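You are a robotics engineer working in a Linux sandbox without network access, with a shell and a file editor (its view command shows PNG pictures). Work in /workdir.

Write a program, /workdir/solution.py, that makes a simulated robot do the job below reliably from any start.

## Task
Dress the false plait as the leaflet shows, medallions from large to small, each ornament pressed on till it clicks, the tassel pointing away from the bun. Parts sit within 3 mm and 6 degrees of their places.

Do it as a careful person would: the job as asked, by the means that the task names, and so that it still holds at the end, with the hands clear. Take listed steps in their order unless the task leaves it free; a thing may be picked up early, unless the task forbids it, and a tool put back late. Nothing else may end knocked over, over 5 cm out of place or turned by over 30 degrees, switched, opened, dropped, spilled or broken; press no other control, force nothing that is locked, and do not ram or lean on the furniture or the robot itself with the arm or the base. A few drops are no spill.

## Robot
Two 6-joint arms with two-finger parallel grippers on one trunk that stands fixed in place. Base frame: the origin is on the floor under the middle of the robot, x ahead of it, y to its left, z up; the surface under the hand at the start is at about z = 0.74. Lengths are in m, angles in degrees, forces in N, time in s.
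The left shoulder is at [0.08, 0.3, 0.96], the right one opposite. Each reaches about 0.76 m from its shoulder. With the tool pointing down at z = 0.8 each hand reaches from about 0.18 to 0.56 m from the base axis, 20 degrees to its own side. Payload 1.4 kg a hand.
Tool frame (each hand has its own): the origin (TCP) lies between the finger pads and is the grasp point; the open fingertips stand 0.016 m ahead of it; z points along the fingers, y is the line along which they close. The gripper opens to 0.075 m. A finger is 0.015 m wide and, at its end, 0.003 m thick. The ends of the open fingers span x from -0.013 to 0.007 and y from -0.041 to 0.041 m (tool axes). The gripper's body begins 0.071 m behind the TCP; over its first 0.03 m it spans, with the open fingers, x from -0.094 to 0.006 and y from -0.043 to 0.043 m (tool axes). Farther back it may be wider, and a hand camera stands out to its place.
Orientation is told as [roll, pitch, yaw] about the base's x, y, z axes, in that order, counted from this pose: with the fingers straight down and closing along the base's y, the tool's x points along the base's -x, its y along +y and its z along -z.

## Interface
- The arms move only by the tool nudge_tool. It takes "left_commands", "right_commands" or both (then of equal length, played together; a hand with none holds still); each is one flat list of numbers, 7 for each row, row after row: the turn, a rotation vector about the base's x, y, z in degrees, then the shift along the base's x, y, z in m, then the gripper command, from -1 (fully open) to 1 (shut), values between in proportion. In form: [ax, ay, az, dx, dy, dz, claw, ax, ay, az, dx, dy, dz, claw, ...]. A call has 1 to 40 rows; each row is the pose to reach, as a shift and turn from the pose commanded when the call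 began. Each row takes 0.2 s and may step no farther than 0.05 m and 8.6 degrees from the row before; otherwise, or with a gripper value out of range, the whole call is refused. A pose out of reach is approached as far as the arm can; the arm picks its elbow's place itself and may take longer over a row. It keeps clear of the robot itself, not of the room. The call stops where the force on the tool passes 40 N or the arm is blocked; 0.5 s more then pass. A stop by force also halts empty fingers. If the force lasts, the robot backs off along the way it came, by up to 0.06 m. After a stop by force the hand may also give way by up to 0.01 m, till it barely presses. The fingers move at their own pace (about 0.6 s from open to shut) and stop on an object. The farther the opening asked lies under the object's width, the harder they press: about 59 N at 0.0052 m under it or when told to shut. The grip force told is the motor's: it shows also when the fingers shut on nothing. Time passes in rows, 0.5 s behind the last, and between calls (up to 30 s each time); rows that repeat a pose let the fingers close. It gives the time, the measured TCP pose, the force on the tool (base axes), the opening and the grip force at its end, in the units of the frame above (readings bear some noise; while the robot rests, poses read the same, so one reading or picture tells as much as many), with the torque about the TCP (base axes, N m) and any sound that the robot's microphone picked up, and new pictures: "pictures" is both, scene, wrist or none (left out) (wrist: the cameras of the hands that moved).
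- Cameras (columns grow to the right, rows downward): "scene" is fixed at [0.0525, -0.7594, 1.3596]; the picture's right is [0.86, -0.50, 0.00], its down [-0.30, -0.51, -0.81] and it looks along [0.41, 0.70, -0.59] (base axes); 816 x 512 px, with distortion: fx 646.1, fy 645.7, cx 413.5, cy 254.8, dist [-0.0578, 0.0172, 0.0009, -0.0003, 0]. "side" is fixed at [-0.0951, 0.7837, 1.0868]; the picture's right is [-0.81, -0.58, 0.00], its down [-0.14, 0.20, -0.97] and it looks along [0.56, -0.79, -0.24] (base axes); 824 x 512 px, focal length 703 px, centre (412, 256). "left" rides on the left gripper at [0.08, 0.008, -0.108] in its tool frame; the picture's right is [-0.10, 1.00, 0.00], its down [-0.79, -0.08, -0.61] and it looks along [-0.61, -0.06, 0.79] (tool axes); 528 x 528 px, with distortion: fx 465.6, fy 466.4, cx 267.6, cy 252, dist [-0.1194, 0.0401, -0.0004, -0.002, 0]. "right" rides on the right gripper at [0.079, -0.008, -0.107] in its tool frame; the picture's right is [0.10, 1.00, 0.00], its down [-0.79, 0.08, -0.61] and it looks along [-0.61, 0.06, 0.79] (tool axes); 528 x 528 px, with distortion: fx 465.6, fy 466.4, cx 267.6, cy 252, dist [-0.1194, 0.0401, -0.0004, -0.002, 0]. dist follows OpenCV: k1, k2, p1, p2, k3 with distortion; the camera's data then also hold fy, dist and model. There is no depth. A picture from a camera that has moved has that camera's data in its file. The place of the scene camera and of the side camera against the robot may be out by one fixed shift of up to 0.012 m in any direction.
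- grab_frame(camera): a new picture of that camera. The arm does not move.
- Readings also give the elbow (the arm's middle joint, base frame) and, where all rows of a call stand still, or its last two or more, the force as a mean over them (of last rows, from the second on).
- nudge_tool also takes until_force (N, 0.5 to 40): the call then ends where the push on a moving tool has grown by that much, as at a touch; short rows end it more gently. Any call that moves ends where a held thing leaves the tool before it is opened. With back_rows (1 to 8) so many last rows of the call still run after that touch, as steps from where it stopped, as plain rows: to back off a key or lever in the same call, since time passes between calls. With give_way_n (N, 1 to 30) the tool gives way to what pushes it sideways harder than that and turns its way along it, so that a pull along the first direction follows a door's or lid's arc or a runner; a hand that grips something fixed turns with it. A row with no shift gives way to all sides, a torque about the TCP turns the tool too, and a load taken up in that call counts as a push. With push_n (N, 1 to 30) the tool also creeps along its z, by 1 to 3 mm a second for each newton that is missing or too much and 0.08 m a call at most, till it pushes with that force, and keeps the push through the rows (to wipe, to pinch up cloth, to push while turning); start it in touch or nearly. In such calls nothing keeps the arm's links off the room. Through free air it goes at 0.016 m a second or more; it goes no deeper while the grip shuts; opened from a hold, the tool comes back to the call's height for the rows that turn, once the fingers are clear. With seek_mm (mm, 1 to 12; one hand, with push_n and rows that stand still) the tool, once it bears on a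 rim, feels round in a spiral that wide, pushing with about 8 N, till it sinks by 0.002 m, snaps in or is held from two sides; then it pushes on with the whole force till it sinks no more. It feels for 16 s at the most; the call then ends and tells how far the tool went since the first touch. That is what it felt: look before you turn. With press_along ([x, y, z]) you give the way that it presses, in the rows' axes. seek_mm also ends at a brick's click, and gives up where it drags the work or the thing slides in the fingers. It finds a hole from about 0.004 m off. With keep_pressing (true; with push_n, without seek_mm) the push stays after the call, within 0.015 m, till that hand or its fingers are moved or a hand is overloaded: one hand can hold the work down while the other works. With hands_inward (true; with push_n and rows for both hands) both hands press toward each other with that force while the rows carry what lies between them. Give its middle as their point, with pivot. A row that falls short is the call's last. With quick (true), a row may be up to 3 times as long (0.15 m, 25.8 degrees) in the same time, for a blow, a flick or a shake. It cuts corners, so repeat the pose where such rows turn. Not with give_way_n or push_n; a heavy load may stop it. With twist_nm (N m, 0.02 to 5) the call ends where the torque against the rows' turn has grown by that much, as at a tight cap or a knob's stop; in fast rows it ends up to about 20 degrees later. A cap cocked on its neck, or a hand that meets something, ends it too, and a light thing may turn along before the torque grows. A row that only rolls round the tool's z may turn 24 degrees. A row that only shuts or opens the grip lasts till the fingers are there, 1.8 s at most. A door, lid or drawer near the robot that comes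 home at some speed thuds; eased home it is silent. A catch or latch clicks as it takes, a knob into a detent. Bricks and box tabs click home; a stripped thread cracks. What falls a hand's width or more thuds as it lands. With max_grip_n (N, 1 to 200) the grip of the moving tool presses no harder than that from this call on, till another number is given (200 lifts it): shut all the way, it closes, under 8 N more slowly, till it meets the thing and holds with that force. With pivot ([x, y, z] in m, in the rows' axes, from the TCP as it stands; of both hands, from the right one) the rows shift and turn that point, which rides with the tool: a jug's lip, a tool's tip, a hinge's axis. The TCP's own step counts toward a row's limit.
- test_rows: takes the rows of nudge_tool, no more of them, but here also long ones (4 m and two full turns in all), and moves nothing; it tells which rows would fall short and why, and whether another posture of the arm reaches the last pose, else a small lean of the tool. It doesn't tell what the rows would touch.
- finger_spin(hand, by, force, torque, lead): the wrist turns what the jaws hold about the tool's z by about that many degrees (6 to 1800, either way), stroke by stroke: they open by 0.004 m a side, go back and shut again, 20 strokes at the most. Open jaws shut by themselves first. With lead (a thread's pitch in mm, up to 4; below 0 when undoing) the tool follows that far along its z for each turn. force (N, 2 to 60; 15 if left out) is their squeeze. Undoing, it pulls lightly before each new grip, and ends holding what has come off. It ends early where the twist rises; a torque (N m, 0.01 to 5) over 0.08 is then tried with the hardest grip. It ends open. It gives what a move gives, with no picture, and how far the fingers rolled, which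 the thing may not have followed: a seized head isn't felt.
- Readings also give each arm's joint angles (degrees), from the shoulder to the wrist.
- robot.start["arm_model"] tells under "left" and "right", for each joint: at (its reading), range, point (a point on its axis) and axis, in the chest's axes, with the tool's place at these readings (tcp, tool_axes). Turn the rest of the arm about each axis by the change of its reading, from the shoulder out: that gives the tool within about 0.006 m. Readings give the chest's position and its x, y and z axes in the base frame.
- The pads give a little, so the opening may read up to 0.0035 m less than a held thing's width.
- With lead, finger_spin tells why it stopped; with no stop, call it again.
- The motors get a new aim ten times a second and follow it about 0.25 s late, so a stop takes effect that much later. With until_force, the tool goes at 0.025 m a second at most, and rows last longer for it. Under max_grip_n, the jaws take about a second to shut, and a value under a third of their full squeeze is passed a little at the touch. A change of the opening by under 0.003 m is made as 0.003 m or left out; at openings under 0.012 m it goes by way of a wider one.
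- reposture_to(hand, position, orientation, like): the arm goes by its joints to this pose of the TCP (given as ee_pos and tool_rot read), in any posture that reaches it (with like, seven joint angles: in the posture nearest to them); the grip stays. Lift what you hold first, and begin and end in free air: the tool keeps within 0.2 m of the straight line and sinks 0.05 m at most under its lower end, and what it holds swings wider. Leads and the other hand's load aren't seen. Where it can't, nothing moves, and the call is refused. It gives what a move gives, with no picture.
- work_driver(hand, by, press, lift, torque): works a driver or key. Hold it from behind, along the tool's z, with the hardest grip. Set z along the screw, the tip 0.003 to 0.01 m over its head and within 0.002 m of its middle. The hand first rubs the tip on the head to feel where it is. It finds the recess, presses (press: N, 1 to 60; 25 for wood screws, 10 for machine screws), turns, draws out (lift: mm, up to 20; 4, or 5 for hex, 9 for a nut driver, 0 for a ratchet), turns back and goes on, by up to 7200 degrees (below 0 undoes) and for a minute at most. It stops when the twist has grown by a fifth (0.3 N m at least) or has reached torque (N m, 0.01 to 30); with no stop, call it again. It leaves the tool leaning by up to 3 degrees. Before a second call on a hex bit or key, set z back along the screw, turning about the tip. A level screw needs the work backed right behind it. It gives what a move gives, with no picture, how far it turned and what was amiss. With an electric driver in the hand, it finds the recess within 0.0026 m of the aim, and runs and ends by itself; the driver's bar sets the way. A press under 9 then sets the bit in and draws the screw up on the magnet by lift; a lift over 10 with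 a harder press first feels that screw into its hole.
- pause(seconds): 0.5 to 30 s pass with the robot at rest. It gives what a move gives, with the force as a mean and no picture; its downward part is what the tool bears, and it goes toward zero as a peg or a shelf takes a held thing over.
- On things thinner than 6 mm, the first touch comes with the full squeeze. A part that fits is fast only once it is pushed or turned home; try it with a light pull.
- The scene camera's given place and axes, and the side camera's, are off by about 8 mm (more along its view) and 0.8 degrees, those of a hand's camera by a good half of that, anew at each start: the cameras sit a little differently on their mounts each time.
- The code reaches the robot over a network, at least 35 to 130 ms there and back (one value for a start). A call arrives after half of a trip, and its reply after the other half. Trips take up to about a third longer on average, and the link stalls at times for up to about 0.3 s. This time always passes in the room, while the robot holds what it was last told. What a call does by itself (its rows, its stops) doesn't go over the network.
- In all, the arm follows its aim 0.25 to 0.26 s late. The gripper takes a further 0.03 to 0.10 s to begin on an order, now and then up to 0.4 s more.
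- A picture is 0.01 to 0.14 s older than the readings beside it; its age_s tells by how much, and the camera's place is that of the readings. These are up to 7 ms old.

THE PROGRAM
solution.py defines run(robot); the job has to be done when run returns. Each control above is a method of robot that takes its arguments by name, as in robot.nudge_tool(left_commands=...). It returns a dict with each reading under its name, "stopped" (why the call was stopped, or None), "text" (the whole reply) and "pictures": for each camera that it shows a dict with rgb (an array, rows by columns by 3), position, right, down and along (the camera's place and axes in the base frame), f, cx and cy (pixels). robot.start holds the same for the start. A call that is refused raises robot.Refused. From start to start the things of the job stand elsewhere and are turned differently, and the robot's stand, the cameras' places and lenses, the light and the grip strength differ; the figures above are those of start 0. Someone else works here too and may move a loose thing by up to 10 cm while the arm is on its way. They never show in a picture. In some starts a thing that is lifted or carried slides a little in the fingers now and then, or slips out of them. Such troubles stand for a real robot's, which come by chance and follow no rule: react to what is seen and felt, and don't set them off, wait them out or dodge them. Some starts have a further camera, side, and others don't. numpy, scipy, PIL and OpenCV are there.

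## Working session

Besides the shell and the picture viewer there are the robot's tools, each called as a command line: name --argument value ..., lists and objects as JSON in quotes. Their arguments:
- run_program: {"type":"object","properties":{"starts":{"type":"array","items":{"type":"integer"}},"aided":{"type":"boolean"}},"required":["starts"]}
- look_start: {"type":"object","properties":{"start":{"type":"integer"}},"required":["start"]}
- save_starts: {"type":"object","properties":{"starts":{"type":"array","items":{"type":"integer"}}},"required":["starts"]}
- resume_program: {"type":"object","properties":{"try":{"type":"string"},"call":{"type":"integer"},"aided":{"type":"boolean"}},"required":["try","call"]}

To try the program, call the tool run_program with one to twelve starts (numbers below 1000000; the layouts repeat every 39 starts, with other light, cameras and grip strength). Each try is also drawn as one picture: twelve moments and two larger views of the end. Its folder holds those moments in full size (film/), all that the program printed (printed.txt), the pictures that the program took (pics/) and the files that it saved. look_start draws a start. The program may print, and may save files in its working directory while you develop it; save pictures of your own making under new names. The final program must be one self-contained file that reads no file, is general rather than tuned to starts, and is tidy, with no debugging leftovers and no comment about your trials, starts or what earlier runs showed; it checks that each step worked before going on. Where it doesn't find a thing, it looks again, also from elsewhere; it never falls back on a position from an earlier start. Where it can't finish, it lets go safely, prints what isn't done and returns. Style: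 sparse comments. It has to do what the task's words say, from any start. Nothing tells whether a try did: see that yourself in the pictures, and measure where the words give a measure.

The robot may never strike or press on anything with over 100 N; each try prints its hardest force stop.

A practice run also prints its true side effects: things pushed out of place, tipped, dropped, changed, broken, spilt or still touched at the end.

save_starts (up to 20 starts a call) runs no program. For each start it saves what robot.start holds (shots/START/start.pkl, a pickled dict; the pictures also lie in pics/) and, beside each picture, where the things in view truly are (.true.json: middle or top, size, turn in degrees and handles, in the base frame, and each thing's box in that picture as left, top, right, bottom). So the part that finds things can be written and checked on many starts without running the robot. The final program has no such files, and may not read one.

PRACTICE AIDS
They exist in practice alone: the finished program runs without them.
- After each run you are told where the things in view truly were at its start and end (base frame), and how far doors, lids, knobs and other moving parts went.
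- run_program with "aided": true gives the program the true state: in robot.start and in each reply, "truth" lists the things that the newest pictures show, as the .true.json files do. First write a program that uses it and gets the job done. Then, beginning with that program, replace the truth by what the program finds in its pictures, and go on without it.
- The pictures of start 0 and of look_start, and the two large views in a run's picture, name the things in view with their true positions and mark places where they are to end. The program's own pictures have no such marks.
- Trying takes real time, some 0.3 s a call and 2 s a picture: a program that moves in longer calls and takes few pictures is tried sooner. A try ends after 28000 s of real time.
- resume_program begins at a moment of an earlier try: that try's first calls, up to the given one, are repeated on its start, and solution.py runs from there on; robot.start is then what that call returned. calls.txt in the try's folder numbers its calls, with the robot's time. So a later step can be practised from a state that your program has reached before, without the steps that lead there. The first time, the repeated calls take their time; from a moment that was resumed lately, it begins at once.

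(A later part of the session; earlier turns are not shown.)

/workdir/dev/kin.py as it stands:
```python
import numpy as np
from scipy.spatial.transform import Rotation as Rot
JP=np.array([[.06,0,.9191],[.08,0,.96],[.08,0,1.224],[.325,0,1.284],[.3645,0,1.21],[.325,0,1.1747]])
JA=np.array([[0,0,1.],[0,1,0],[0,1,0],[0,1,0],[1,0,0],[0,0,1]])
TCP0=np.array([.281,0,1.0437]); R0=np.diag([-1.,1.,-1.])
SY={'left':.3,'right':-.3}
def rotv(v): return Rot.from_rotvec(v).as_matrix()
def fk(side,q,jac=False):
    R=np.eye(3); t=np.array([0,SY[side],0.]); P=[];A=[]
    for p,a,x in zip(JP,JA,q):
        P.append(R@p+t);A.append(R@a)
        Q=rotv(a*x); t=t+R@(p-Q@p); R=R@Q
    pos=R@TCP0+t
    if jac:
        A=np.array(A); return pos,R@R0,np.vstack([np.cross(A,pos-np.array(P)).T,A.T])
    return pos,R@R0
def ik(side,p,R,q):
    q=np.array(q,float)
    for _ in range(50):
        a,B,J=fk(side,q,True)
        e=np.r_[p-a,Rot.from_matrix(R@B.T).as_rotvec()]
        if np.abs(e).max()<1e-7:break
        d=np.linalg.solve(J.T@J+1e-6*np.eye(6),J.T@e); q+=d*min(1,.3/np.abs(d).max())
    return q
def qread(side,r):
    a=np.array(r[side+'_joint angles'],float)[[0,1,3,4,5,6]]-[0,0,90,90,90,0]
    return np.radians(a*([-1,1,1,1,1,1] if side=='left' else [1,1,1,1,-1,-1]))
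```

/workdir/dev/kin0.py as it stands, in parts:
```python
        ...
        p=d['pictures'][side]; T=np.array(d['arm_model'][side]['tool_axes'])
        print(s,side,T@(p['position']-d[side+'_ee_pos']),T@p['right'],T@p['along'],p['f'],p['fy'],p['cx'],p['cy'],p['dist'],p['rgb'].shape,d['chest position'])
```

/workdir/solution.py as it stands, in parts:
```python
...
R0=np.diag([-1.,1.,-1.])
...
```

```bash
cd /workdir && cat > dev/an1.py <<'E'
import sys,pickle;sys.path.insert(0,'dev')
from kin import *
np.set_printoptions(precision=2,suppress=True,linewidth=200)
log=pickle.load(open(sys.argv[1]+'/log.pkl','rb'))
E=[];T=[]
for i,e in enumerate(log):
    s=e['side'];r=e['r'];q=qread(s,r);qc=ik(s,e['cp'],e['cR'],q)
    p,R,J=fk(s,q,True)
    tau=J.T@np.r_[r[s+'_ft_force'],r[s+'_moment']]
    if i>=94: E.append(qc-q);T.append(tau)
    if len(sys.argv)>2 and (i<27 or 51<=i<64 or 75<=i<108): print(i,np.degrees(q),np.degrees(qc-q),(np.array(r[s+'_ee_pos'])-e['cp'])*1e3,tau)
E=np.array(E);T=np.array(T)
for j in range(6):
    c=np.polyfit(E[:,j],T[:,j],1); print(j,c,np.std(T[:,j]-np.polyval(c,E[:,j])),np.degrees(np.percentile(E[:,j],[0,10,30,50,70,90,100])))
E
python3 dev/an1.py runs/005_start0 v;python3 dev/an1.py runs/005_start2
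```

```text
0 [  0.7  20.6  15.7 -56.7   0.8  -0.9] [-0.7   1.48  0.27 -1.35 -0.8   0.9 ] [-1.4  7.7  9.9] [ 0.36 -0.6  -0.27  0.14  0.2  -0.09]
1 [  0.7  20.6  15.7 -57.    0.8  -0.9] [-0.7   1.48  0.27 -1.05 -0.8   0.9 ] [-0.5  7.4  9.7] [ 0.52 -0.79 -0.49  0.07  0.29 -0.11]
2 [  0.6  20.7  15.8 -57.    0.7  -0.9] [-0.6   1.38  0.17 -1.05 -0.7   0.9 ] [-0.9  7.1  9.2] [ 0.12 -0.48 -0.23  0.13  0.12 -0.08]
3 [  0.6  20.7  15.8 -57.    0.7  -0.8] [-0.6   1.21 -0.07 -0.63 -0.7   0.8 ] [-1.1  6.8  7.3] [ 0.46 -0.12  0.29  0.31  0.24 -0.09]
4 [  0.6  20.7  15.8 -57.    0.7  -0.8] [-0.6   1.03 -0.32 -0.21 -0.7   0.8 ] [-1.2  6.8  5.4] [ 0.19 -0.22  0.32  0.4   0.13 -0.06]
5 [  0.6  20.7  15.8 -57.    0.7  -0.8] [-0.6   0.86 -0.57  0.21 -0.7   0.8 ] [-1.1  6.6  3.5] [ 0.17  0.    0.53  0.43  0.14 -0.08]
6 [  0.5  20.7  15.7 -56.9   0.7  -0.8] [-0.5   0.69 -0.73  0.53 -0.7   0.8 ] [-1.1  6.3  1.6] [ 0.34  0.13  0.67  0.46  0.21 -0.08]
7 [  0.4  20.7  15.7 -56.9   0.7  -0.7] [-0.4   0.53 -0.99  0.96 -0.7   0.7 ] [-1.   5.3 -0.2] [ 0.57  0.44  1.43  0.93  0.31 -0.13]
8 [  0.4  20.7  15.6 -56.4   0.7  -0.7] [-0.4   0.36 -1.15  0.88 -0.7   0.7 ] [-2.3  5.2 -2.4] [ 0.26  1.04  1.92  1.04  0.17 -0.08]
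9 [  0.4  20.7  15.6 -56.4   0.7  -0.7] [-0.4   0.53 -0.89  0.46 -0.7   0.7 ] [-2.2  5.1 -0.4] [ 0.2   0.88  1.41  0.72  0.16 -0.1 ]
10 [  0.4  20.7  15.6 -56.5   0.7  -0.7] [-0.4   0.69 -0.63  0.13 -0.7   0.7 ] [-2.1  5.   1.6] [ 0.47  0.4   1.05  0.69  0.24 -0.12]
11 [  0.4  20.7  15.6 -56.5   0.7  -0.7] [-0.4   0.86 -0.37 -0.29 -0.7   0.7 ] [-2.   5.   3.4] [ 0.31  0.46  1.4   0.95  0.21 -0.08]
12 [  0.4  20.7  15.6 -56.5   0.7  -0.7] [-0.4   1.03 -0.12 -0.71 -0.7   0.7 ] [-2.   4.9  5.3] [-0.05  0.11  0.98  0.8   0.03 -0.04]
13 [  0.3  20.8  15.6 -56.5   0.7  -0.7] [-0.3   1.11  0.13 -1.13 -0.7   0.7 ] [-1.9  4.8  7.2] [ 0.23  0.08  0.68  0.6   0.14 -0.05]
14 [  0.3  20.8  15.6 -56.9   0.7  -0.7] [-0.3   1.28  0.37 -1.15 -0.7   0.7 ] [-0.7  5.   9.2] [ 0.15 -0.7  -0.19  0.23  0.14 -0.1 ]
15 [  0.3  21.   15.6 -57.3   0.7  -0.7] [-0.3   1.26  0.61 -1.18 -0.7   0.7 ] [0.5 4.5 9.7] [-0.02 -0.63 -0.18  0.23  0.08 -0.05]
16 [  0.3  21.2  15.7 -57.8   0.7  -0.7] [-0.3   1.25  0.75 -1.1  -0.7   0.7 ] [ 1.9  4.8 11.1] [ 0.14 -0.66 -0.26  0.17  0.11 -0.06]
17 [  0.3  21.4  15.7 -58.3   0.7  -0.7] [-0.3   1.23  0.98 -1.02 -0.7   0.7 ] [ 3.7  4.7 11.8] [-0.12 -1.02 -0.77 -0.09  0.04 -0.06]
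18 [  0.3  21.5  16.  -58.7   0.7  -0.6] [-0.3   1.32  0.91 -1.04 -0.7   0.6 ] [ 3.2  4.6 11.9] [ 0.05 -0.72 -0.57 -0.06  0.12 -0.03]
19 [  0.3  21.8  16.1 -58.9   0.7  -0.6] [-0.3   1.21  1.04 -1.25 -0.7   0.6 ] [ 3.5  4.3 12.1] [ 0.48 -1.06 -0.85 -0.15  0.29 -0.12]
20 [  0.3  21.9  16.4 -59.4   0.7  -0.6] [-0.3   1.31  0.96 -1.17 -0.7   0.6 ] [ 3.1  4.4 12.2] [ 0.01 -0.71 -0.22  0.25  0.05 -0.05]
21 [  0.3  21.8  16.4 -59.3   0.7  -0.6] [-0.3   1.21  0.74 -0.85 -0.7   0.6 ] [ 3.   4.3 10.2] [ 0.44 -0.92 -0.75 -0.15  0.24 -0.1 ]
22 [  0.3  21.8  16.4 -59.3   0.7  -0.6] [-0.3   1.02  0.51 -0.44 -0.7   0.6 ] [2.9 4.3 8.2] [ 0.27 -0.62 -0.37  0.01  0.19 -0.07]
23 [  0.3  21.8  16.5 -59.3   0.7  -0.6] [-0.3   0.83  0.18 -0.02 -0.7   0.6 ] [2.8 4.2 6.2] [ 0.04 -0.63 -0.31  0.04  0.09 -0.07]
24 [  0.2  21.8  16.5 -59.3   0.7  -0.6] [-0.2   0.65 -0.05  0.4  -0.7   0.6 ] [2.7 4.  4.2] [ 0.05 -0.57 -0.51 -0.16  0.09 -0.06]
25 [  0.2  21.8  16.4 -59.3   0.7  -0.6] [-0.2   0.46 -0.19  0.82 -0.7   0.6 ] [2.7 4.  2.2] [ 0.39 -0.09  0.19  0.18  0.21 -0.11]
26 [  0.2  21.8  16.4 -59.1   0.7  -0.6] [-0.2   0.28 -0.43  1.05 -0.7   0.6 ] [2.1 4.2 0.2] [ 0.28  0.2   0.92  0.64  0.18 -0.06]
51 [  0.4  21.8  16.9 -58.1   0.6  -0.6] [-0.09  0.29 -0.93  0.05 -0.7   0.31] [-5.1  2.9 -2.5] [ 0.19  0.88  1.71  1.    0.09 -0.04]
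52 [  0.4  21.8  16.9 -58.1   0.6  -0.6] [ 0.21  0.29 -0.94  0.05 -0.81  0.02] [-4.9  1.4 -2.4] [-0.32  0.48  1.08  0.66 -0.1   0.04]
53 [  0.5  21.8  16.9 -58.1   0.6  -0.7] [ 0.42  0.29 -0.94  0.05 -0.91 -0.16] [-5.  -0.5 -2.5] [-0.04  0.69  1.43  0.84  0.03  0.01]
54 [  0.5  21.8  16.9 -58.1   0.6  -0.7] [ 0.72  0.3  -0.96  0.06 -1.02 -0.45] [-4.9 -2.2 -2.4] [-0.15  0.34  1.15  0.8  -0.03  0.07]
55 [  0.9  21.8  16.8 -58.1   0.5  -0.7] [ 0.63  0.31 -0.87  0.06 -1.02 -0.74] [-4.6 -1.7 -2.3] [-0.33  0.76  1.79  1.13 -0.12  0.13]
56 [  1.3  21.8  16.8 -58.1   0.4  -1. ] [ 0.54  0.32 -0.89  0.07 -1.03 -0.72] [-4.4 -1.4 -1.9] [-0.33  1.2   2.29  1.3  -0.11  0.11]
57 [  1.3  21.8  16.8 -58.1   0.4  -1. ] [ 0.23  0.31 -0.87  0.06 -0.92 -0.44] [-4.3  0.4 -1.8] [-0.24  0.65  1.56  0.98 -0.09  0.09]
58 [  1.2  21.8  16.7 -58.1   0.4  -0.9] [ 0.02  0.3  -0.76  0.06 -0.82 -0.25] [-4.2  1.9 -1.7] [0.07 0.91 1.59 0.86 0.07 0.02]
59 [  1.   21.8  16.7 -58.1   0.4  -0.9] [-0.08  0.29 -0.74  0.05 -0.71  0.04] [-4.1  2.6 -1.8] [ 0.34  0.35  1.28  0.91  0.18 -0.05]
60 [  0.9  21.8  16.7 -58.1   0.4  -0.9] [-0.29  0.29 -0.74  0.05 -0.61  0.32] [-3.8  4.  -1.8] [-0.11  0.38  1.    0.67  0.02 -0.02]
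61 [  0.9  21.8  16.7 -58.1   0.4  -0.8] [-0.59  0.29 -0.73  0.05 -0.5   0.51] [-3.7  5.7 -1.7] [ 0.21  0.46  1.1   0.72  0.15 -0.05]
62 [  0.6  21.8  16.7 -58.1   0.4  -0.8] [-0.6   0.28 -0.73  0.05 -0.4   0.8 ] [-3.9  5.9 -1.6] [ 0.53  0.36  0.94  0.61  0.27 -0.1 ]
63 [  0.2  21.8  16.7 -58.1   0.4  -0.5] [-0.51  0.29 -0.73  0.05 -0.3   0.79] [-3.4  5.2 -1.4] [ 0.42  0.36  0.85  0.56  0.23 -0.12]
75 [ -0.4  21.8  16.5 -58.3   0.4   0.5] [ 0.4  -0.48  0.74 -1.27 -0.4  -0.5 ] [-1.9 -2.  -0.5] [-0.23 -0.46 -1.21 -0.73 -0.12  0.1 ]
76 [ -0.4  21.7  18.3 -60.5   0.4   0.5] [ 0.4  -1.13  0.21 -0.58 -0.4  -0.5 ] [-3.4 -1.8 -6.9] [-0.42 -0.3  -1.71 -1.23 -0.15  0.07]
77 [ -0.4  21.7  18.8 -61.4   0.4   0.6] [ 0.4  -1.86  0.96 -1.2  -0.4  -0.6 ] [-2.6 -2.1 -8.2] [ 0.12 -0.46 -2.13 -1.49  0.07  0.01]
78 [ -0.4  21.2  20.  -62.8   0.5   0.6] [ 0.4  -2.08  1.01 -1.33 -0.5  -0.6 ] [-3.3 -2.  -9.9] [-0.07 -0.42 -1.95 -1.36 -0.02  0.01]
79 [ -0.4  21.3  20.  -62.8   0.4   0.6] [ 0.4  -1.46 -0.24  0.2  -0.4  -0.6 ] [ -3.2  -2.  -10. ] [-0.27  0.79  0.14 -0.28 -0.15  0.12]
80 [ -0.4  21.3  19.6 -62.1   0.4   0.5] [ 0.4  -0.73 -1.09  1.02 -0.4  -0.5 ] [-3.9 -1.8 -9.1] [-0.26  1.02  1.29  0.54 -0.1   0.07]
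81 [ -0.4  21.3  18.6 -61.    0.4   0.5] [ 0.4   0.02 -1.36  1.43 -0.4  -0.5 ] [-2.5 -1.6 -5.5] [-0.48  0.83  1.34  0.68 -0.21  0.13]
82 [ -0.3  21.4  17.6 -59.6   0.4   0.5] [ 0.3   0.68 -1.63  1.55 -0.4  -0.5 ] [-2.2 -1.6 -2. ] [-0.17  0.57  1.62  1.   -0.08  0.09]
83 [ -0.3  21.4  16.1 -58.    0.4   0.5] [ 0.3   1.46 -1.41  1.45 -0.4  -0.5 ] [ 0.1 -1.4  3.8] [-0.27  0.8   2.21  1.38 -0.08  0.11]
84 [ -0.3  22.5  14.3 -56.    0.4   0.5] [ 0.3   1.15 -0.9   0.96 -0.4  -0.5 ] [ 0.4 -1.3  3.9] [-0.25  0.61  2.2   1.5  -0.08  0.01]
85 [ -0.4  22.5  14.3 -55.9   0.5   0.6] [ 0.37  1.15 -0.91  0.86 -0.18  0.37] [ 0.  -1.3  3.9] [-0.24 -0.15  1.09  0.97 -0.12  0.03]
86 [ -0.3  22.5  14.3 -55.7   0.5   1.1] [ 0.25  1.15 -0.91  0.67  0.13  0.85] [-0.7 -1.7  3.9] [-0.58  0.2   0.85  0.64 -0.25 -0.01]
87 [ -0.3  22.5  14.3 -55.7   0.6   2.1] [ 0.22  1.15 -0.92  0.69  0.35  0.82] [-0.7 -2.1  3.8] [-0.3   0.2   1.08  0.8  -0.18 -0.02]
88 [ -0.3  22.5  14.3 -55.7   0.6   2.9] [ 0.2   1.16 -0.93  0.71  0.67  1.  ] [-0.6 -2.4  3.7] [-0.11  0.3   1.84  1.36 -0.07 -0.08]
89 [ -0.3  22.5  14.2 -55.7   0.6   2.9] [ 0.22  1.15 -0.82  0.69  0.35  0.02] [-0.3 -2.8  3.7] [-0.17  0.41  1.71  1.22 -0.11 -0.02]
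90 [ -0.3  22.5  14.2 -55.7   0.6   2.8] [ 0.25  1.15 -0.81  0.67  0.03 -0.85] [-0.3 -2.9  3.8] [-0.04  0.35  1.33  0.94 -0.07  0.06]
91 [ -0.3  22.5  14.2 -55.7   0.5   1.8] [ 0.27  1.15 -0.81  0.66 -0.18 -0.83] [-0.2 -1.9  3.8] [-0.22  0.27  1.45  1.05 -0.12  0.09]
92 [ -0.3  22.6  14.2 -55.7   0.4   0.8] [ 0.3   1.05 -0.8   0.66 -0.4  -0.8 ] [-0.4 -1.3  3.7] [-0.19  0.51  1.68  1.15 -0.08  0.07]
93 [ -0.3  22.5  14.2 -55.7   0.4  -0.2] [ 0.33  1.15 -0.81  0.66 -0.72 -0.77] [-0.3 -0.5  4. ] [-0.41  0.38  1.05  0.7  -0.17  0.11]
94 [  1.1   5.9  38.5 -68.5   0.   18.8] [ 0.77 -1.49  0.75 -0.96 -0.99  0.58] [-1.84 -1.17 -5.58] [-0.44 -0.08 -1.49 -1.08 -0.15  0.07]
95 [  5.9   4.9  23.2 -48.2  -8.  -34.8] [ 0.46 -1.22 -1.66  1.52 -1.   -0.93] [ -3.24  -0.88 -14.31] [-0.27  1.1   0.81 -0.04 -0.1   0.1 ]
96 [  9.    3.5  35.3 -48.3   5.   -9.1] [ 0.59 -0.51  0.54 -0.72  0.96  0.9 ] [ 0.77 -4.34 -0.15] [-0.51 -0.27 -1.17 -0.76 -0.27 -0.04]
97 [ -7.5  -1.   32.4 -40.6   5.   13.2] [-0.66 -1.46 -1.05  0.96  0.84  1.04] [ -2.8    1.61 -10.15] [ 0.08  0.73  0.58 -0.24 -0.   -0.03]
98 [ 14.5  22.5   1.  -37.2   2.9  -3.2] [ 0.25  1.48 -1.53  1.32 -0.75 -0.78] [-0.97 -0.33  3.06] [-0.05  0.88  2.42  1.67 -0.03  0.11]
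99 [  4.1   5.7  33.1 -63.5   8.   17. ] [-0.42 -1.66  1.17 -1.38  0.86  0.66] [-1.48  0.84 -5.32] [ 0.23 -0.25 -1.64 -1.1   0.08 -0.02]
100 [  6.4   6.2  29.  -47.8  -0.9 -15.9] [ 0.07  1.26 -1.34  1.19 -0.52 -0.34] [-1.64  0.76  0.65] [-0.31  0.64  1.75  1.02 -0.15  0.2 ]
101 [  6.4   8.7  29.3 -47.9   6.9   8.6] [0.59 0.93 0.72 0.3  0.92 0.69] [ 7.34 -4.41  6.98] [-0.34 -0.49 -0.14  0.24 -0.17 -0.  ]
102 [ -2.9   8.9  27.6 -59.8  -5.1   4.1] [-0.33  0.99 -1.01 -1.11 -1.17 -1.01] [-8.58  5.13 -0.89] [0.28 0.87 2.27 1.48 0.18 0.03]
103 [  8.    5.   33.8 -46.9  -7.7  -1.7] [ 0.43 -1.24  0.82  0.69 -0.87 -0.68] [ 6.16  0.67 -2.38] [-0.09 -0.37 -1.49 -1.08 -0.04  0.04]
104 [ -0.2   5.1  18.9 -42.7  -8.8 -20.2] [-0.72  1.2  -1.08  0.92 -0.96 -0.62] [-1.04  6.28  1.43] [0.03 0.66 1.9  1.16 0.06 0.14]
105 [ 20.8  -1.   36.8 -62.8  -8.6 -12.1] [ 0.63 -1.68  1.16 -1.12  0.36  0.39] [ 1.55 -3.83 -4.19] [-0.01 -0.25 -1.59 -1.11 -0.02 -0.08]
106 [  4.4   8.5  19.7 -52.9  -1.7  -2.7] [-0.51  1.17 -1.43  1.41  0.8   0.77] [-0.77  1.19  1.08] [ 0.32  0.74  1.93  1.22  0.15 -0.12]
107 [ 14.    4.3  22.6 -52.5  -6.1   2. ] [ 0.39 -1.78  1.33 -0.07 -0.85  0.81] [ 5.36  1.92 -3.26] [-0.06 -0.22 -1.58 -1.23  0.06 -0.06]
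0 [-25.63   0.  ] 0.18290006359861968 [-0.85 -0.64 -0.46 -0.05  0.39  0.53  0.77]
1 [17.98  0.27] 0.3733556373654803 [-1.91 -1.66 -1.29 -0.76  0.99  1.27  1.64]
2 [-88.92  -0.23] 0.6412565586598149 [-1.81 -1.45 -1.12 -0.64  0.7   0.99  1.33]
3 [34.69 -0.03] 0.9294715231768909 [-1.51 -1.18 -0.91  0.73  1.05  1.31  1.52]
4 [-1.76  0.02] 0.1502265388502614 [-1.22 -1.04 -0.88 -0.05  0.83  1.04  1.2 ]
5 [-4.11 -0.  ] 0.07885013413197983 [-1.04 -0.95 -0.67  0.57  0.78  0.98  1.39]
0 [-12.   0.] 0.23106548266350946 [-0.7  -0.44 -0.24  0.01  0.25  0.53  0.77]
1 [23.99  0.26] 0.42510034805889124 [-1.87 -1.54 -1.28 -0.76  1.04  1.34  1.48]
2 [-83.23  -0.24] 0.6383679068066934 [-2.06 -1.64 -1.41 -1.13  0.82  1.19  1.61]
3 [26.12 -0.02] 0.9977060550486703 [-2.4  -1.72 -1.28  1.07  1.47  1.63  1.9 ]
4 [-1.43  0.  ] 0.13303087110036046 [-1.27 -1.   -0.78  0.05  0.84  1.02  1.3 ]
5 [-3.87 -0.  ] 0.08062037724226491 [-1.13 -0.81 -0.61  0.49  0.71  0.88  1.15]
```

```bash
cd /workdir
cat > dev/base1.py <<'E'
import cv2, pickle, time
def rpy(r): return Rot.from_euler('xyz',r,degrees=True).as_matrix()@R0
def tool(yaw,lean): return rpy([0,-lean,yaw])
DB=np.radians([.55,1.3,1.15,1.15,.9,.85])
class Arm:
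    def __init__(s,robot,side,log):
        s.robot,s.side,s.log=robot,side,log
        s.r=robot.start
        s.cp=s.pos.copy(); s.cR=s.R.copy(); s.claw=-1.
        s.qt=s.q
    @property
    def pos(s): return np.array(s.r[s.side+'_ee_pos'],float)
    @property
    def R(s): return rpy(s.r[s.side+'_tool_rot'])
    @property
    def q(s): return ik(s.side,s.pos,s.R,qread(s.side,s.r))
    def send(s,qs,tag='',**kw):
        for i in range(0,len(qs),40):
            rows=[]
            for q in qs[i:i+40]:
                p,R=fk(s.side,q)
                rows+=[*Rot.from_matrix(R@s.cR.T).as_rotvec(degrees=True),*(p-s.cp),s.claw]
            k=dict(kw)
            if i+40<len(qs): k.pop('pictures',None)
            s.r=s.robot.nudge_tool(**{s.side+'_commands':[float(x) for x in rows]},**k)
            s.cp,s.cR=p,R; s.qc=q
        s.log.append(dict(side=s.side,cp=p.copy(),cR=R.copy(),r=s.r,qt=s.qt.copy(),q=s.q,qc=q.copy(),tag=tag))
        return s.r
    def move(s,p,R,step=.03,mode='ff',**kw):
        q0=s.q; p0,Rs=s.pos,s.R; p=np.array(p,float)
        rv=Rot.from_matrix(R@Rs.T).as_rotvec()
        n=int(max(2,np.ceil(np.linalg.norm(p-p0)/step),np.ceil(np.linalg.norm(rv)/.08)))
        qs=[q0]
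        for k in range(1,n+1): qs.append(ik(s.side,p0+(p-p0)*k/n,rotv(rv*k/n)@Rs,qs[-1]))
        s.qt=qs[-1]
        if mode=='ff':
            out=[q0]+[b+DB*np.clip((b-a)*n/np.radians(.1),-1,1) for a,b in zip(qs,qs[1:])]
            out+=[out[-1]]*2+[s.qt]
        elif mode=='plain': out=qs[1:]+[s.qt]
        else:
            rep,a0,a1,m=mode
            out=qs[1:]
            sg=np.array([1,1,-1,1,1,1.])
            for k,a in enumerate(np.linspace(a0,a1,m)): out+=[s.qt+DB*sg*a*(-1)**k]*rep
            out+=[s.qt]
        return s.send(out,**kw)
E
cat dev/kin.py dev/base1.py > solution.py; cat >> solution.py <<'E'
def run(robot):
    log=[]
    L=Arm(robot,'left',log)
    rng=np.random.default_rng(0)
    t=time.time()
    for mode in ['ff',(1,2.,1.,16),(2,1.4,.8,10),(1,1.6,1.2,10)]:
      for k in range(10):
        p=np.array([.45,.33,.86])+rng.uniform(-1,1,3)*[.06,.08,.03];R=tool(rng.uniform(-30,30),rng.uniform(15,30))
        L.move(p,R,mode=mode,tag=str(mode)+'0')
        if mode=='ff':
            L.move(p,R,mode=mode,tag=str(mode)+'1');L.move(p,R,mode=mode,tag=str(mode)+'2')
        L.move(p-[0,0,.015],R,mode=mode,step=.004,tag=str(mode)+'down')
    print(time.time()-t,L.r['time_s'])
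    pickle.dump(log,open('log.pkl','wb'))
E
cat > dev/an2.py <<'E'
import sys,pickle;sys.path.insert(0,'dev')
from kin import *
np.set_printoptions(precision=2,suppress=True,linewidth=200)
log=pickle.load(open(sys.argv[1]+'/log.pkl','rb'))
tags=list(dict.fromkeys(e['tag'] for e in log))
for t in tags:
    L=[e for e in log if e['tag']==t]
    dq=np.degrees([e['q']-e['qt'] for e in L]); dp=np.array([fk(e['side'],e['q'])[0]-fk(e['side'],e['qt'])[0] for e in L])*1e3
    print(t,'mean',dq.mean(0),'sd',dq.std(0),'mm',dp.mean(0),dp.std(0))
E
```

```text
(no output)
```

run_program --starts '[2]' --aided true

```text
start 2: the program crashed; ended at 83 s after 41 calls; force stops 0; side effects: none; picture: runs/006_start2/film.png
truly, at the start (base frame, m): false plait middle [0.421, -0.013, 0.759], turned -94.0 degrees; large head jewel middle [0.495, -0.411, 0.75], turned -91.0 degrees; sun ornament middle [0.396, 0.311, 0.75], turned -81.0 degrees; moon ornament middle [0.411, -0.324, 0.75], turned -91.0 degrees; large medallion middle [0.468, 0.411, 0.75], turned -81.0 degrees; large medallion middle [0.483, 0.327, 0.75], turned -81.0 degrees; medium medallion middle [0.503, -0.326, 0.75], turned -91.0 degrees; small medallion middle [0.382, 0.4, 0.75], turned -81.0 degrees; small medallion middle [0.431, 0.362, 0.75], turned -81.0 degrees; plait tassel middle [0.416, -0.402, 0.754], turned -91.0 degrees; jewellery tray middle [0.456, -0.37, 0.745], turned -91.0 degrees; school bottle middle [0.368, -0.63, 0.813], turned -90.0 degrees; drinking spout middle [0.218, -0.58, 0.755], turned 90.0 degrees; jewellery tray middle [0.434, 0.362, 0.745], turned -81.0 degrees; screw lid middle [0.273, -0.645, 0.761], turned 90.0 degrees; plait leaflet middle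 [0.627, 0.019, 0.873], turned -87.0 degrees
truly, at the end (base frame, m): false plait middle [0.421, -0.013, 0.759], turned -94.0 degrees; large head jewel middle [0.495, -0.411, 0.75], turned -91.0 degrees; sun ornament middle [0.396, 0.311, 0.75], turned -81.0 degrees; moon ornament middle [0.411, -0.324, 0.75], turned -91.0 degrees; large medallion middle [0.468, 0.411, 0.75], turned -81.0 degrees; large medallion middle [0.483, 0.327, 0.75], turned -81.0 degrees; medium medallion middle [0.503, -0.326, 0.75], turned -91.0 degrees; small medallion middle [0.382, 0.4, 0.75], turned -81.0 degrees; small medallion middle [0.431, 0.362, 0.75], turned -81.0 degrees; plait tassel middle [0.416, -0.402, 0.754], turned -91.0 degrees; jewellery tray middle [0.434, 0.362, 0.745], turned -81.0 degrees; jewellery tray middle [0.456, -0.37, 0.745], turned -91.0 degrees; school bottle middle [0.368, -0.63, 0.813], turned -90.0 degrees; drinking spout middle [0.218, -0.58, 0.755], turned 90.0 degrees; plait leaflet middle [0.627, 0.019, 0.873], turned -87.0 degrees; screw lid middle [0.273, -0.645, 0.761], turned 90.0 degrees
Traceback (most recent call last):
  File "solution.py", line 82, in run
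    L.move(p,R,mode=mode,tag=str(mode)+'0')
    ~~~~~~^^^^^^^^^^^^^^^^^^^^^^^^^^^^^^^^^
  File "solution.py", line 73, in move
    return s.send(out,**kw)
           ~~~~~~^^^^^^^^^^
  File "solution.py", line 52, in send
    s.r=s.robot.nudge_tool(**{s.side+'_commands':[float(x) for x in rows]},**k)
        ~~~~~~~~~~~~~~~~~~^^^^^^^^^^^^^^^^^^^^^^^^^^^^^^^^^^^^^^^^^^^^^^^^^^^^^
Refused: row 4 steps farther than a row can; nothing moved
```

```bash
cd /workdir; d=$(ls -d runs/* | tail -1); cat $d/printed.txt; python3 dev/an2.py $d
```

```text
Traceback (most recent call last):
  File "solution.py", line 82, in run
    L.move(p,R,mode=mode,tag=str(mode)+'0')
    ~~~~~~^^^^^^^^^^^^^^^^^^^^^^^^^^^^^^^^^
  File "solution.py", line 73, in move
    return s.send(out,**kw)
           ~~~~~~^^^^^^^^^^
  File "solution.py", line 52, in send
    s.r=s.robot.nudge_tool(**{s.side+'_commands':[float(x) for x in rows]},**k)
        ~~~~~~~~~~~~~~~~~~^^^^^^^^^^^^^^^^^^^^^^^^^^^^^^^^^^^^^^^^^^^^^^^^^^^^^
Refused: row 4 steps farther than a row can; nothing movedTraceback (most recent call last):
  File "/workdir/dev/an2.py", line 4, in <module>
    log=pickle.load(open(sys.argv[1]+'/log.pkl','rb'))
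                    ~~~~^^^^^^^^^^^^^^^^^^^^^^^^^^^^^
FileNotFoundError: [Errno 2] No such file or directory: 'runs/006_start2/log.pkl'
```

```bash
cd /workdir && cat dev/kin.py dev/base1.py > solution.py; cat >> solution.py <<'E'
def run(robot):
    log=[]
    try: go(robot,log)
    finally: pickle.dump(log,open('log.pkl','wb'))
def go(robot,log):
    pl=[x for x in robot.start['truth'] if x['name']=='false plait'][0]
    c=np.array(pl['centre']); a=np.radians(pl['yaw']); u=np.array([np.cos(a),np.sin(a),0])
    rng=np.random.default_rng(0)
    for side in ('left','right'):
        A=Arm(robot,side,log); t=time.time(); sg=1 if side=='left' else -1
        if log: A.r=log[-1]['r']
        n=0
        while n<16:
            p=c+u*rng.uniform(-.2,.15); p[2]=rng.choice([.81,.83,.87]); 
            d=p[:2]-[.06,SY[side]]; r=np.linalg.norm(d); az=np.degrees(np.arctan2(d[1],d[0]))
            if r>.6: continue
            yaw=az*rng.uniform(0,1.3); lean=rng.uniform(18,36)
            R=tool(yaw,lean); q=ik(side,p,R,[np.radians(az),.6,0,-.9,0,0])
            if np.linalg.norm(fk(side,q)[0]-p)>1e-4 or q[2]<np.radians(-50) or q[3]<np.radians(-150): continue
            n+=1
            if n==1: A.move([.3,SY[side]*.6,.9],tool(0,20))
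            A.move(p+[0,0,.015],R,tag='0');A.move(p+[0,0,.015],R,tag='1');A.move(p+[0,0,.015],R,tag='2',pictures='wrist')
            A.move(p,R,step=.004,tag='down',pictures='wrist')
        A.move([.3,SY[side],.9],tool(0,20))
        for x in (.42,.48): A.move([x,SY[side]*1.1,.88],tool(0,10),pictures='wrist')
        print(time.time()-t,A.r['time_s'])
E
```

```text
(no output)
```

run_program --starts '[2,13,34]' --aided true

```text
start 2: the program ran to its end; ended at 285 s after 136 calls; force stops 0; side effects: none; picture: runs/007_start2/film.png
truly, at the start (base frame, m): false plait middle [0.421, -0.013, 0.759], turned -94.0 degrees; large head jewel middle [0.495, -0.411, 0.75], turned -91.0 degrees; sun ornament middle [0.396, 0.311, 0.75], turned -81.0 degrees; moon ornament middle [0.411, -0.324, 0.75], turned -91.0 degrees; large medallion middle [0.468, 0.411, 0.75], turned -81.0 degrees; large medallion middle [0.483, 0.327, 0.75], turned -81.0 degrees; medium medallion middle [0.503, -0.326, 0.75], turned -91.0 degrees; small medallion middle [0.382, 0.4, 0.75], turned -81.0 degrees; small medallion middle [0.431, 0.362, 0.75], turned -81.0 degrees; plait tassel middle [0.416, -0.402, 0.754], turned -91.0 degrees; jewellery tray middle [0.456, -0.37, 0.745], turned -91.0 degrees; school bottle middle [0.368, -0.63, 0.813], turned -90.0 degrees; drinking spout middle [0.218, -0.58, 0.755], turned 90.0 degrees; jewellery tray middle [0.434, 0.362, 0.745], turned -81.0 degrees; screw lid middle [0.273, -0.645, 0.761], turned 90.0 degrees; plait leaflet middle [0.627, 0.019, 0.873], turned -87.0 degrees
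truly, at the end (base frame, m): false plait middle [0.421, -0.013, 0.759], turned -94.0 degrees; large head jewel middle [0.495, -0.411, 0.75], turned -91.0 degrees; sun ornament middle [0.396, 0.311, 0.75], turned -81.0 degrees; moon ornament middle [0.411, -0.324, 0.75], turned -91.0 degrees; large medallion middle [0.468, 0.411, 0.75], turned -81.0 degrees; large medallion middle [0.483, 0.327, 0.75], turned -81.0 degrees; medium medallion middle [0.503, -0.326, 0.75], turned -91.0 degrees; small medallion middle [0.382, 0.4, 0.75], turned -81.0 degrees; small medallion middle [0.431, 0.362, 0.75], turned -81.0 degrees; plait tassel middle [0.416, -0.402, 0.754], turned -91.0 degrees; jewellery tray middle [0.456, -0.37, 0.745], turned -91.0 degrees; jewellery tray middle [0.434, 0.362, 0.745], turned -81.0 degrees; plait leaflet middle [0.627, 0.019, 0.873], turned -87.0 degrees; drinking spout middle [0.218, -0.58, 0.755], turned 90.0 degrees; screw lid middle [0.273, -0.645, 0.761], turned 90.0 degrees; folded uniform t-shirt middle [0.24, 0.655, 0.771], turned -89.0 degrees
202.5531256198883 143.6
193.03332209587097 285.2

start 13: the program ran to its end; ended at 285 s after 136 calls; force stops 0; side effects: none; picture: runs/007_start13/film.png
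truly, at the start (base frame, m): false plait middle [0.315, -0.092, 0.759], turned -86.0 degrees; large head jewel middle [0.388, -0.511, 0.75], turned -94.0 degrees; sun ornament middle [0.282, 0.21, 0.75], turned -90.0 degrees; moon ornament middle [0.308, -0.42, 0.75], turned -94.0 degrees; large medallion middle [0.369, 0.296, 0.75], turned -90.0 degrees; large medallion middle [0.37, 0.211, 0.75], turned -90.0 degrees; medium medallion middle [0.399, -0.426, 0.75], turned -94.0 degrees; small medallion middle [0.282, 0.3, 0.75], turned -90.0 degrees; small medallion middle [0.324, 0.255, 0.75], turned -90.0 degrees; plait tassel middle [0.309, -0.498, 0.754], turned -94.0 degrees; jewellery tray middle [0.327, 0.255, 0.745], turned -90.0 degrees; jewellery tray middle [0.351, -0.468, 0.745], turned -94.0 degrees; school bottle middle [0.268, -0.73, 0.813], turned -90.0 degrees; drinking spout middle [0.118, -0.68, 0.755], turned 90.0 degrees; screw lid middle [0.173, -0.745, 0.761], turned 90.0 degrees; plait leaflet middle [0.522, -0.119, 0.873], turned -94.0 degrees
truly, at the end (base frame, m): false plait middle [0.315, -0.092, 0.759], turned -86.0 degrees; large head jewel middle [0.388, -0.511, 0.75], turned -94.0 degrees; sun ornament middle [0.282, 0.21, 0.75], turned -90.0 degrees; moon ornament middle [0.308, -0.42, 0.75], turned -94.0 degrees; large medallion middle [0.369, 0.296, 0.75], turned -90.0 degrees; large medallion middle [0.37, 0.211, 0.75], turned -90.0 degrees; medium medallion middle [0.399, -0.426, 0.75], turned -94.0 degrees; small medallion middle [0.282, 0.3, 0.75], turned -90.0 degrees; small medallion middle [0.324, 0.255, 0.75], turned -90.0 degrees; plait tassel middle [0.309, -0.498, 0.754], turned -94.0 degrees; jewellery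 tray middle [0.327, 0.255, 0.745], turned -90.0 degrees; plait leaflet middle [0.538, -0.121, 0.873], turned -90.0 degrees; jewellery tray middle [0.351, -0.468, 0.745], turned -94.0 degrees; folded uniform t-shirt middle [0.14, 0.555, 0.771], turned -89.0 degrees; folded uniform t-shirt middle [0.143, 0.559, 0.75], turned -91.0 degrees
207.8024468421936 146.2
187.4128818511963 285.1

start 34: the program ran to its end; ended at 289 s after 136 calls; force stops 0; side effects: none; picture: runs/007_start34/film.png
truly, at the start (base frame, m): false plait middle [0.503, 0.064, 0.759], turned -89.0 degrees; large head jewel middle [0.569, -0.334, 0.75], turned -102.0 degrees; sun ornament middle [0.457, 0.373, 0.75], turned -86.0 degrees; moon ornament middle [0.501, -0.233, 0.75], turned -102.0 degrees; large medallion middle [0.538, 0.465, 0.75], turned -86.0 degrees; large medallion middle [0.545, 0.38, 0.75], turned -86.0 degrees; medium medallion middle [0.591, -0.252, 0.75], turned -102.0 degrees; small medallion middle [0.451, 0.463, 0.75], turned -86.0 degrees; small medallion middle [0.496, 0.42, 0.75], turned -86.0 degrees; plait tassel middle [0.492, -0.311, 0.754], turned -102.0 degrees; drinking spout middle [0.268, -0.53, 0.755], turned 90.0 degrees; school bottle middle [0.418, -0.58, 0.813], turned -90.0 degrees; folded uniform t-shirt middle [0.29, 0.705, 0.771], turned -89.0 degrees; screw lid middle [0.323, -0.595, 0.761], turned 90.0 degrees; dust cap middle [0.218, -0.605, 0.764], turned 90.0 degrees; folded uniform t-shirt middle [0.293, 0.709, 0.75], turned -91.0 degrees
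truly, at the end (base frame, m): false plait middle [0.503, 0.064, 0.759], turned -89.0 degrees; large head jewel middle [0.569, -0.334, 0.75], turned -102.0 degrees; sun ornament middle [0.457, 0.373, 0.75], turned -86.0 degrees; moon ornament middle [0.501, -0.233, 0.75], turned -102.0 degrees; large medallion middle [0.538, 0.465, 0.75], turned -86.0 degrees; large medallion middle [0.545, 0.38, 0.75], turned -86.0 degrees; medium medallion middle [0.591, -0.252, 0.75], turned -102.0 degrees; small medallion middle [0.451, 0.463, 0.75], turned -86.0 degrees; small medallion middle [0.496, 0.42, 0.75], turned -86.0 degrees; plait tassel middle [0.492, -0.311, 0.754], turned -102.0 degrees; jewellery tray middle [0.538, -0.287, 0.745], turned -102.0 degrees; jewellery tray middle [0.499, 0.421, 0.745], turned -86.0 degrees; school bottle middle [0.418, -0.58, 0.813], turned -90.0 degrees; drinking spout middle [0.268, -0.53, 0.755], turned 90.0 degrees; screw lid middle [0.323, -0.595, 0.761], turned 90.0 degrees; plait leaflet middle [0.689, 0.064, 0.873], turned -91.0 degrees
196.76150274276733 144.4
188.6061577796936 288.6
```

```bash
cd /workdir; for d in runs/007*; do cat $d/printed.txt; python3 dev/an2.py $d; done
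```

```text
207.8024468421936 146.2
187.4128818511963 285.1
 mean [ 0.11 -0.18  0.37 -0.22  0.02 -0.06] sd [0.23 0.39 0.4  0.41 0.46 0.18] mm [-0.82  0.71 -0.27] [1.29 1.45 2.29]
0 mean [ 0.03 -0.02  0.2  -0.    0.04 -0.05] sd [0.23 0.45 0.42 0.39 0.47 0.27] mm [-1.15  0.26 -0.72] [2.1  2.09 2.28]
1 mean [0.02 0.06 0.12 0.03 0.06 0.04] sd [0.11 0.33 0.32 0.25 0.37 0.11] mm [-0.7   0.39 -0.85] [1.45 1.42 2.18]
2 mean [0.   0.09 0.03 0.06 0.05 0.03] sd [0.09 0.27 0.32 0.18 0.33 0.11] mm [-0.5   0.35 -0.68] [1.12 1.29 1.67]
down mean [-0.03  0.03  0.22  0.3   0.06  0.03] sd [0.09 0.32 0.24 0.19 0.32 0.09] mm [-1.87  0.23 -1.25] [1.17 1.88 1.65]
202.5531256198883 143.6
193.03332209587097 285.2
 mean [ 0.02 -0.2   0.31 -0.08  0.   -0.06] sd [0.24 0.29 0.23 0.4  0.3  0.24] mm [-1.01  0.14 -0.44] [1.75 1.14 1.65]
0 mean [-0.03  0.04  0.22 -0.05  0.    0.  ] sd [0.21 0.5  0.5  0.53 0.22 0.14] mm [-1.05 -0.11 -1.23] [1.79 2.3  3.31]
1 mean [-0.03  0.1   0.21 -0.03 -0.01 -0.02] sd [0.11 0.39 0.27 0.32 0.16 0.1 ] mm [-0.91 -0.09 -1.64] [1.57 1.31 2.84]
2 mean [-0.03  0.11  0.1   0.03 -0.02  0.03] sd [0.09 0.31 0.18 0.19 0.11 0.09] mm [-0.7  -0.14 -1.24] [1.36 0.96 2.52]
down mean [ 0.   -0.12  0.22  0.33 -0.02 -0.02] sd [0.06 0.24 0.3  0.31 0.11 0.08] mm [-1.79  0.16 -0.46] [1.07 1.53 1.45]
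196.76150274276733 144.4
188.6061577796936 288.6
 mean [-0.03  0.21  0.13 -0.27  0.02 -0.09] sd [0.27 0.47 0.42 0.64 0.28 0.17] mm [-0.16 -0.02 -1.36] [2.18 1.78 1.74]
0 mean [ 0.05  0.21  0.18 -0.08  0.03 -0.02] sd [0.22 0.67 0.47 0.44 0.33 0.19] mm [-0.95  0.47 -2.5 ] [2.04 2.84 5.71]
1 mean [ 0.03  0.24 -0.09  0.13  0.02 -0.03] sd [0.1  0.61 0.44 0.31 0.25 0.13] mm [-0.42  0.55 -1.62] [1.32 1.46 5.12]
2 mean [0.03 0.21 0.13 0.09 0.03 0.  ] sd [0.08 0.54 0.38 0.27 0.22 0.09] mm [-1.2   0.1  -2.55] [1.66 1.35 4.53]
down mean [ 0.02 -0.15  0.21  0.31  0.03 -0.02] sd [0.06 0.31 0.41 0.32 0.21 0.08] mm [-1.7   0.04 -0.24] [1.28 1.46 3.2 ]
```

```bash
cd /workdir
cat > dev/sfm.py <<'E'
import sys,pickle,cv2;sys.path.insert(0,'dev')
from kin import *
import scipy.sparse as sp, scipy.sparse.linalg as spl
np.set_printoptions(precision=2,suppress=True,linewidth=200)
d=sys.argv[1]
log=[e for e in pickle.load(open(d+'/log.pkl','rb')) if e['r']['pictures']]
pics=[e['r']['pictures'][e['side']] for e in log]
masks={}
for s in ('left','right'):
    st=np.array([p['rgb'].max(2) for p,e in zip(pics,log) if e['side']==s]).astype(np.float32)
    m=(st.std(0)>14).astype(np.uint8); m[:170]=1
    masks[s]=cv2.erode(cv2.morphologyEx(m,cv2.MORPH_OPEN,np.ones((15,15))),np.ones((13,13)))
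sift=cv2.SIFT_create(1500,contrastThreshold=.015)
F=[]
for p,e in zip(pics,log):
    k,de=sift.detectAndCompute(cv2.cvtColor(p['rgb'],cv2.COLOR_RGB2GRAY),masks[e['side']])
    K=np.array([[p['f'],0,p['cx']],[0,p['fy'],p['cy']],[0,0,1]])
    uv=cv2.undistortPoints(np.array([x.pt for x in k])[:,None]+.25,K,p['dist'])[:,0]
    de=np.sqrt(de/de.sum(1,keepdims=True)); F.append((uv,de))
n=len(pics)
Rs=np.array([np.array([p['right'],p['down'],p['along']]).T for p in pics]); Rs=Rot.from_matrix(Rs).as_matrix(); Cs=np.array([p['position'] for p in pics])
Rr,Cr=Rs.copy(),Cs.copy()
par={}
def find(a):
    while par.setdefault(a,a)!=a: a=par[a]
    return a
bf=cv2.BFMatcher()
members={}
for i in range(n):
    for j in range(i):
        if np.linalg.norm(Cs[i]-Cs[j])>.22: continue
        m=[a for a,b in bf.knnMatch(F[i][1],F[j][1],k=2) if a.distance<.72*b.distance]
        if len(m)<20: continue
        a=F[i][0][[x.queryIdx for x in m]];b=F[j][0][[x.trainIdx for x in m]]
        ra=np.c_[a,np.ones(len(a))]@Rs[i].T; rb=np.c_[b,np.ones(len(a))]@Rs[j].T
        E,inl=cv2.findEssentialMat(a,b,np.eye(3),cv2.RANSAC,.999,1/465)
        if inl is None or inl.sum()<20: continue
        for x,o in zip(m,inl[:,0]):
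            if o:
                A,B=find((i,x.queryIdx)),find((j,x.trainIdx))
                if A==B: continue
                ma,mb=members.setdefault(A,{A[0]}),members.setdefault(B,{B[0]})
                if ma&mb: continue
                par[A]=B; mb|=ma
tr={}
for k in list(par): tr.setdefault(find(k),[]).append(k)
X=[];obs=[]
for t in tr.values():
    if len(t)<4: continue
    A=np.zeros((3,3));b=np.zeros(3);rays=[]
    for i,k in t:
        r=Rs[i]@np.r_[F[i][0][k],1]; r/=np.linalg.norm(r); M=np.eye(3)-np.outer(r,r); A+=M;b+=M@Cs[i];rays.append(r)
    if np.linalg.eigvalsh(A)[0]<.01*len(t): continue
    x=np.linalg.solve(A,b)
    if x[2]<.7 or min((x-Cs[i])@r/np.linalg.norm(x-Cs[i]) for (i,k),r in zip(t,rays))<.98: continue
    obs+=[(i,len(X),*F[i][0][k]) for i,k in t]; X.append(x)
X=np.array(X);obs=np.array(obs);ci=obs[:,0].astype(int);pi=obs[:,1].astype(int);uv=obs[:,2:]
print(len(X),len(obs),np.bincount(ci,minlength=n))
def skew(v): 
    z=0*v[:,0];return np.array([[z,-v[:,2],v[:,1]],[v[:,2],z,-v[:,0]],[-v[:,1],v[:,0],z]]).transpose(2,0,1)
for it in range(30):
    D=X[pi]-Cs[ci]; P=np.einsum('nji,nj->ni',Rs[ci],D); z=P[:,2]
    r=(P[:,:2]/z[:,None]-uv)*465
    A=np.zeros((len(z),2,3));A[:,0,0]=A[:,1,1]=1/z;A[:,:,2]=-P[:,:2]/z[:,None]**2; A=465*A@Rs[ci].transpose(0,2,1)
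    e=np.linalg.norm(r,axis=1); c=max(.6,20*.75**it); w=1/np.sqrt(1+(e/c)**2)*(z>.02)
    Jc=np.concatenate([A@skew(D),-A,A],2)*w[:,None,None]
    cols=np.concatenate([ci[:,None]*6+np.arange(6),6*n+pi[:,None]*3+np.arange(3)],1)
    J=sp.csr_matrix((Jc.ravel(),(np.repeat(np.arange(2*len(z)),9),np.repeat(cols,2,0).ravel())),shape=(2*len(z),6*n+3*len(X)))
    pw=np.r_[np.tile([(.3/.05)**2]*3+[(.3/.005)**2]*3,n),np.full(3*len(X),1e2)]
    g=J.T@(r*w[:,None]).ravel(); g[:6*n]+=pw[:6*n]*np.c_[Rot.from_matrix(Rs@Rr.transpose(0,2,1)).as_rotvec(),Cs-Cr].ravel()
    H=(J.T@J+sp.diags(pw)).tocsr()
    Hpp=H[6*n:,6*n:].tobsr((3,3)); Hi=sp.bsr_matrix((np.linalg.inv(Hpp.data),Hpp.indices,Hpp.indptr)).tocsr(); B=H[:6*n,6*n:]
    dc=-np.linalg.solve((H[:6*n,:6*n]-B@Hi@B.T).toarray(),g[:6*n]-B@(Hi@g[6*n:])); dx=-Hi@(g[6*n:]+B.T@dc)
    dc=dc.reshape(n,6); Rs=Rot.from_rotvec(dc[:,:3]).as_matrix()@Rs; Cs=Cs+dc[:,3:]; X=X+dx.reshape(-1,3)
print('med',np.median(e),(e<1).mean())
good=np.bincount(ci,weights=e<1,minlength=n)
okp=np.bincount(pi,weights=e<1)>=4
pickle.dump(dict(Rs=Rs,Cs=Cs,Rr=Rr,Cr=Cr,X=X[okp],good=good),open(d+'/sfm.pkl','wb'))
print(good)
E
for s in 2 13; do (timeout 550 python3 dev/sfm.py runs/007_start$s > /tmp/sfm$s.txt 2>&1 &) ; done; sleep 100; cat /tmp/sfm*.txt
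```

```text
3295 30178 [586 553 333 354 407 365 341 294 375 406 527 534 353 290 309 329 551 541 435 420 454 466 523 514 459 431 548 549 455 428 368 360   0   0 575 567 551 536 634 688 610 547 488 513 502 544 469 489 449
 484 365 349  24  27 481 454 460 436 621 644 632 624 560 587 633 618  88  71]
med 0.16701838283601195 0.9424083769633508
[560. 528. 326. 341. 395. 352. 313. 268. 353. 391. 498. 506. 321. 259. 279. 300. 531. 520. 401. 384. 413. 433. 478. 465. 425. 403. 515. 510. 421. 392. 349. 332.   0.   0. 550. 551. 523. 506. 614.
 665. 589. 525. 461. 486. 467. 520. 439. 454. 416. 454. 343. 331.  22.  24. 446. 423. 429. 402. 594. 619. 597. 592. 543. 568. 599. 583.  84.  59.]
```

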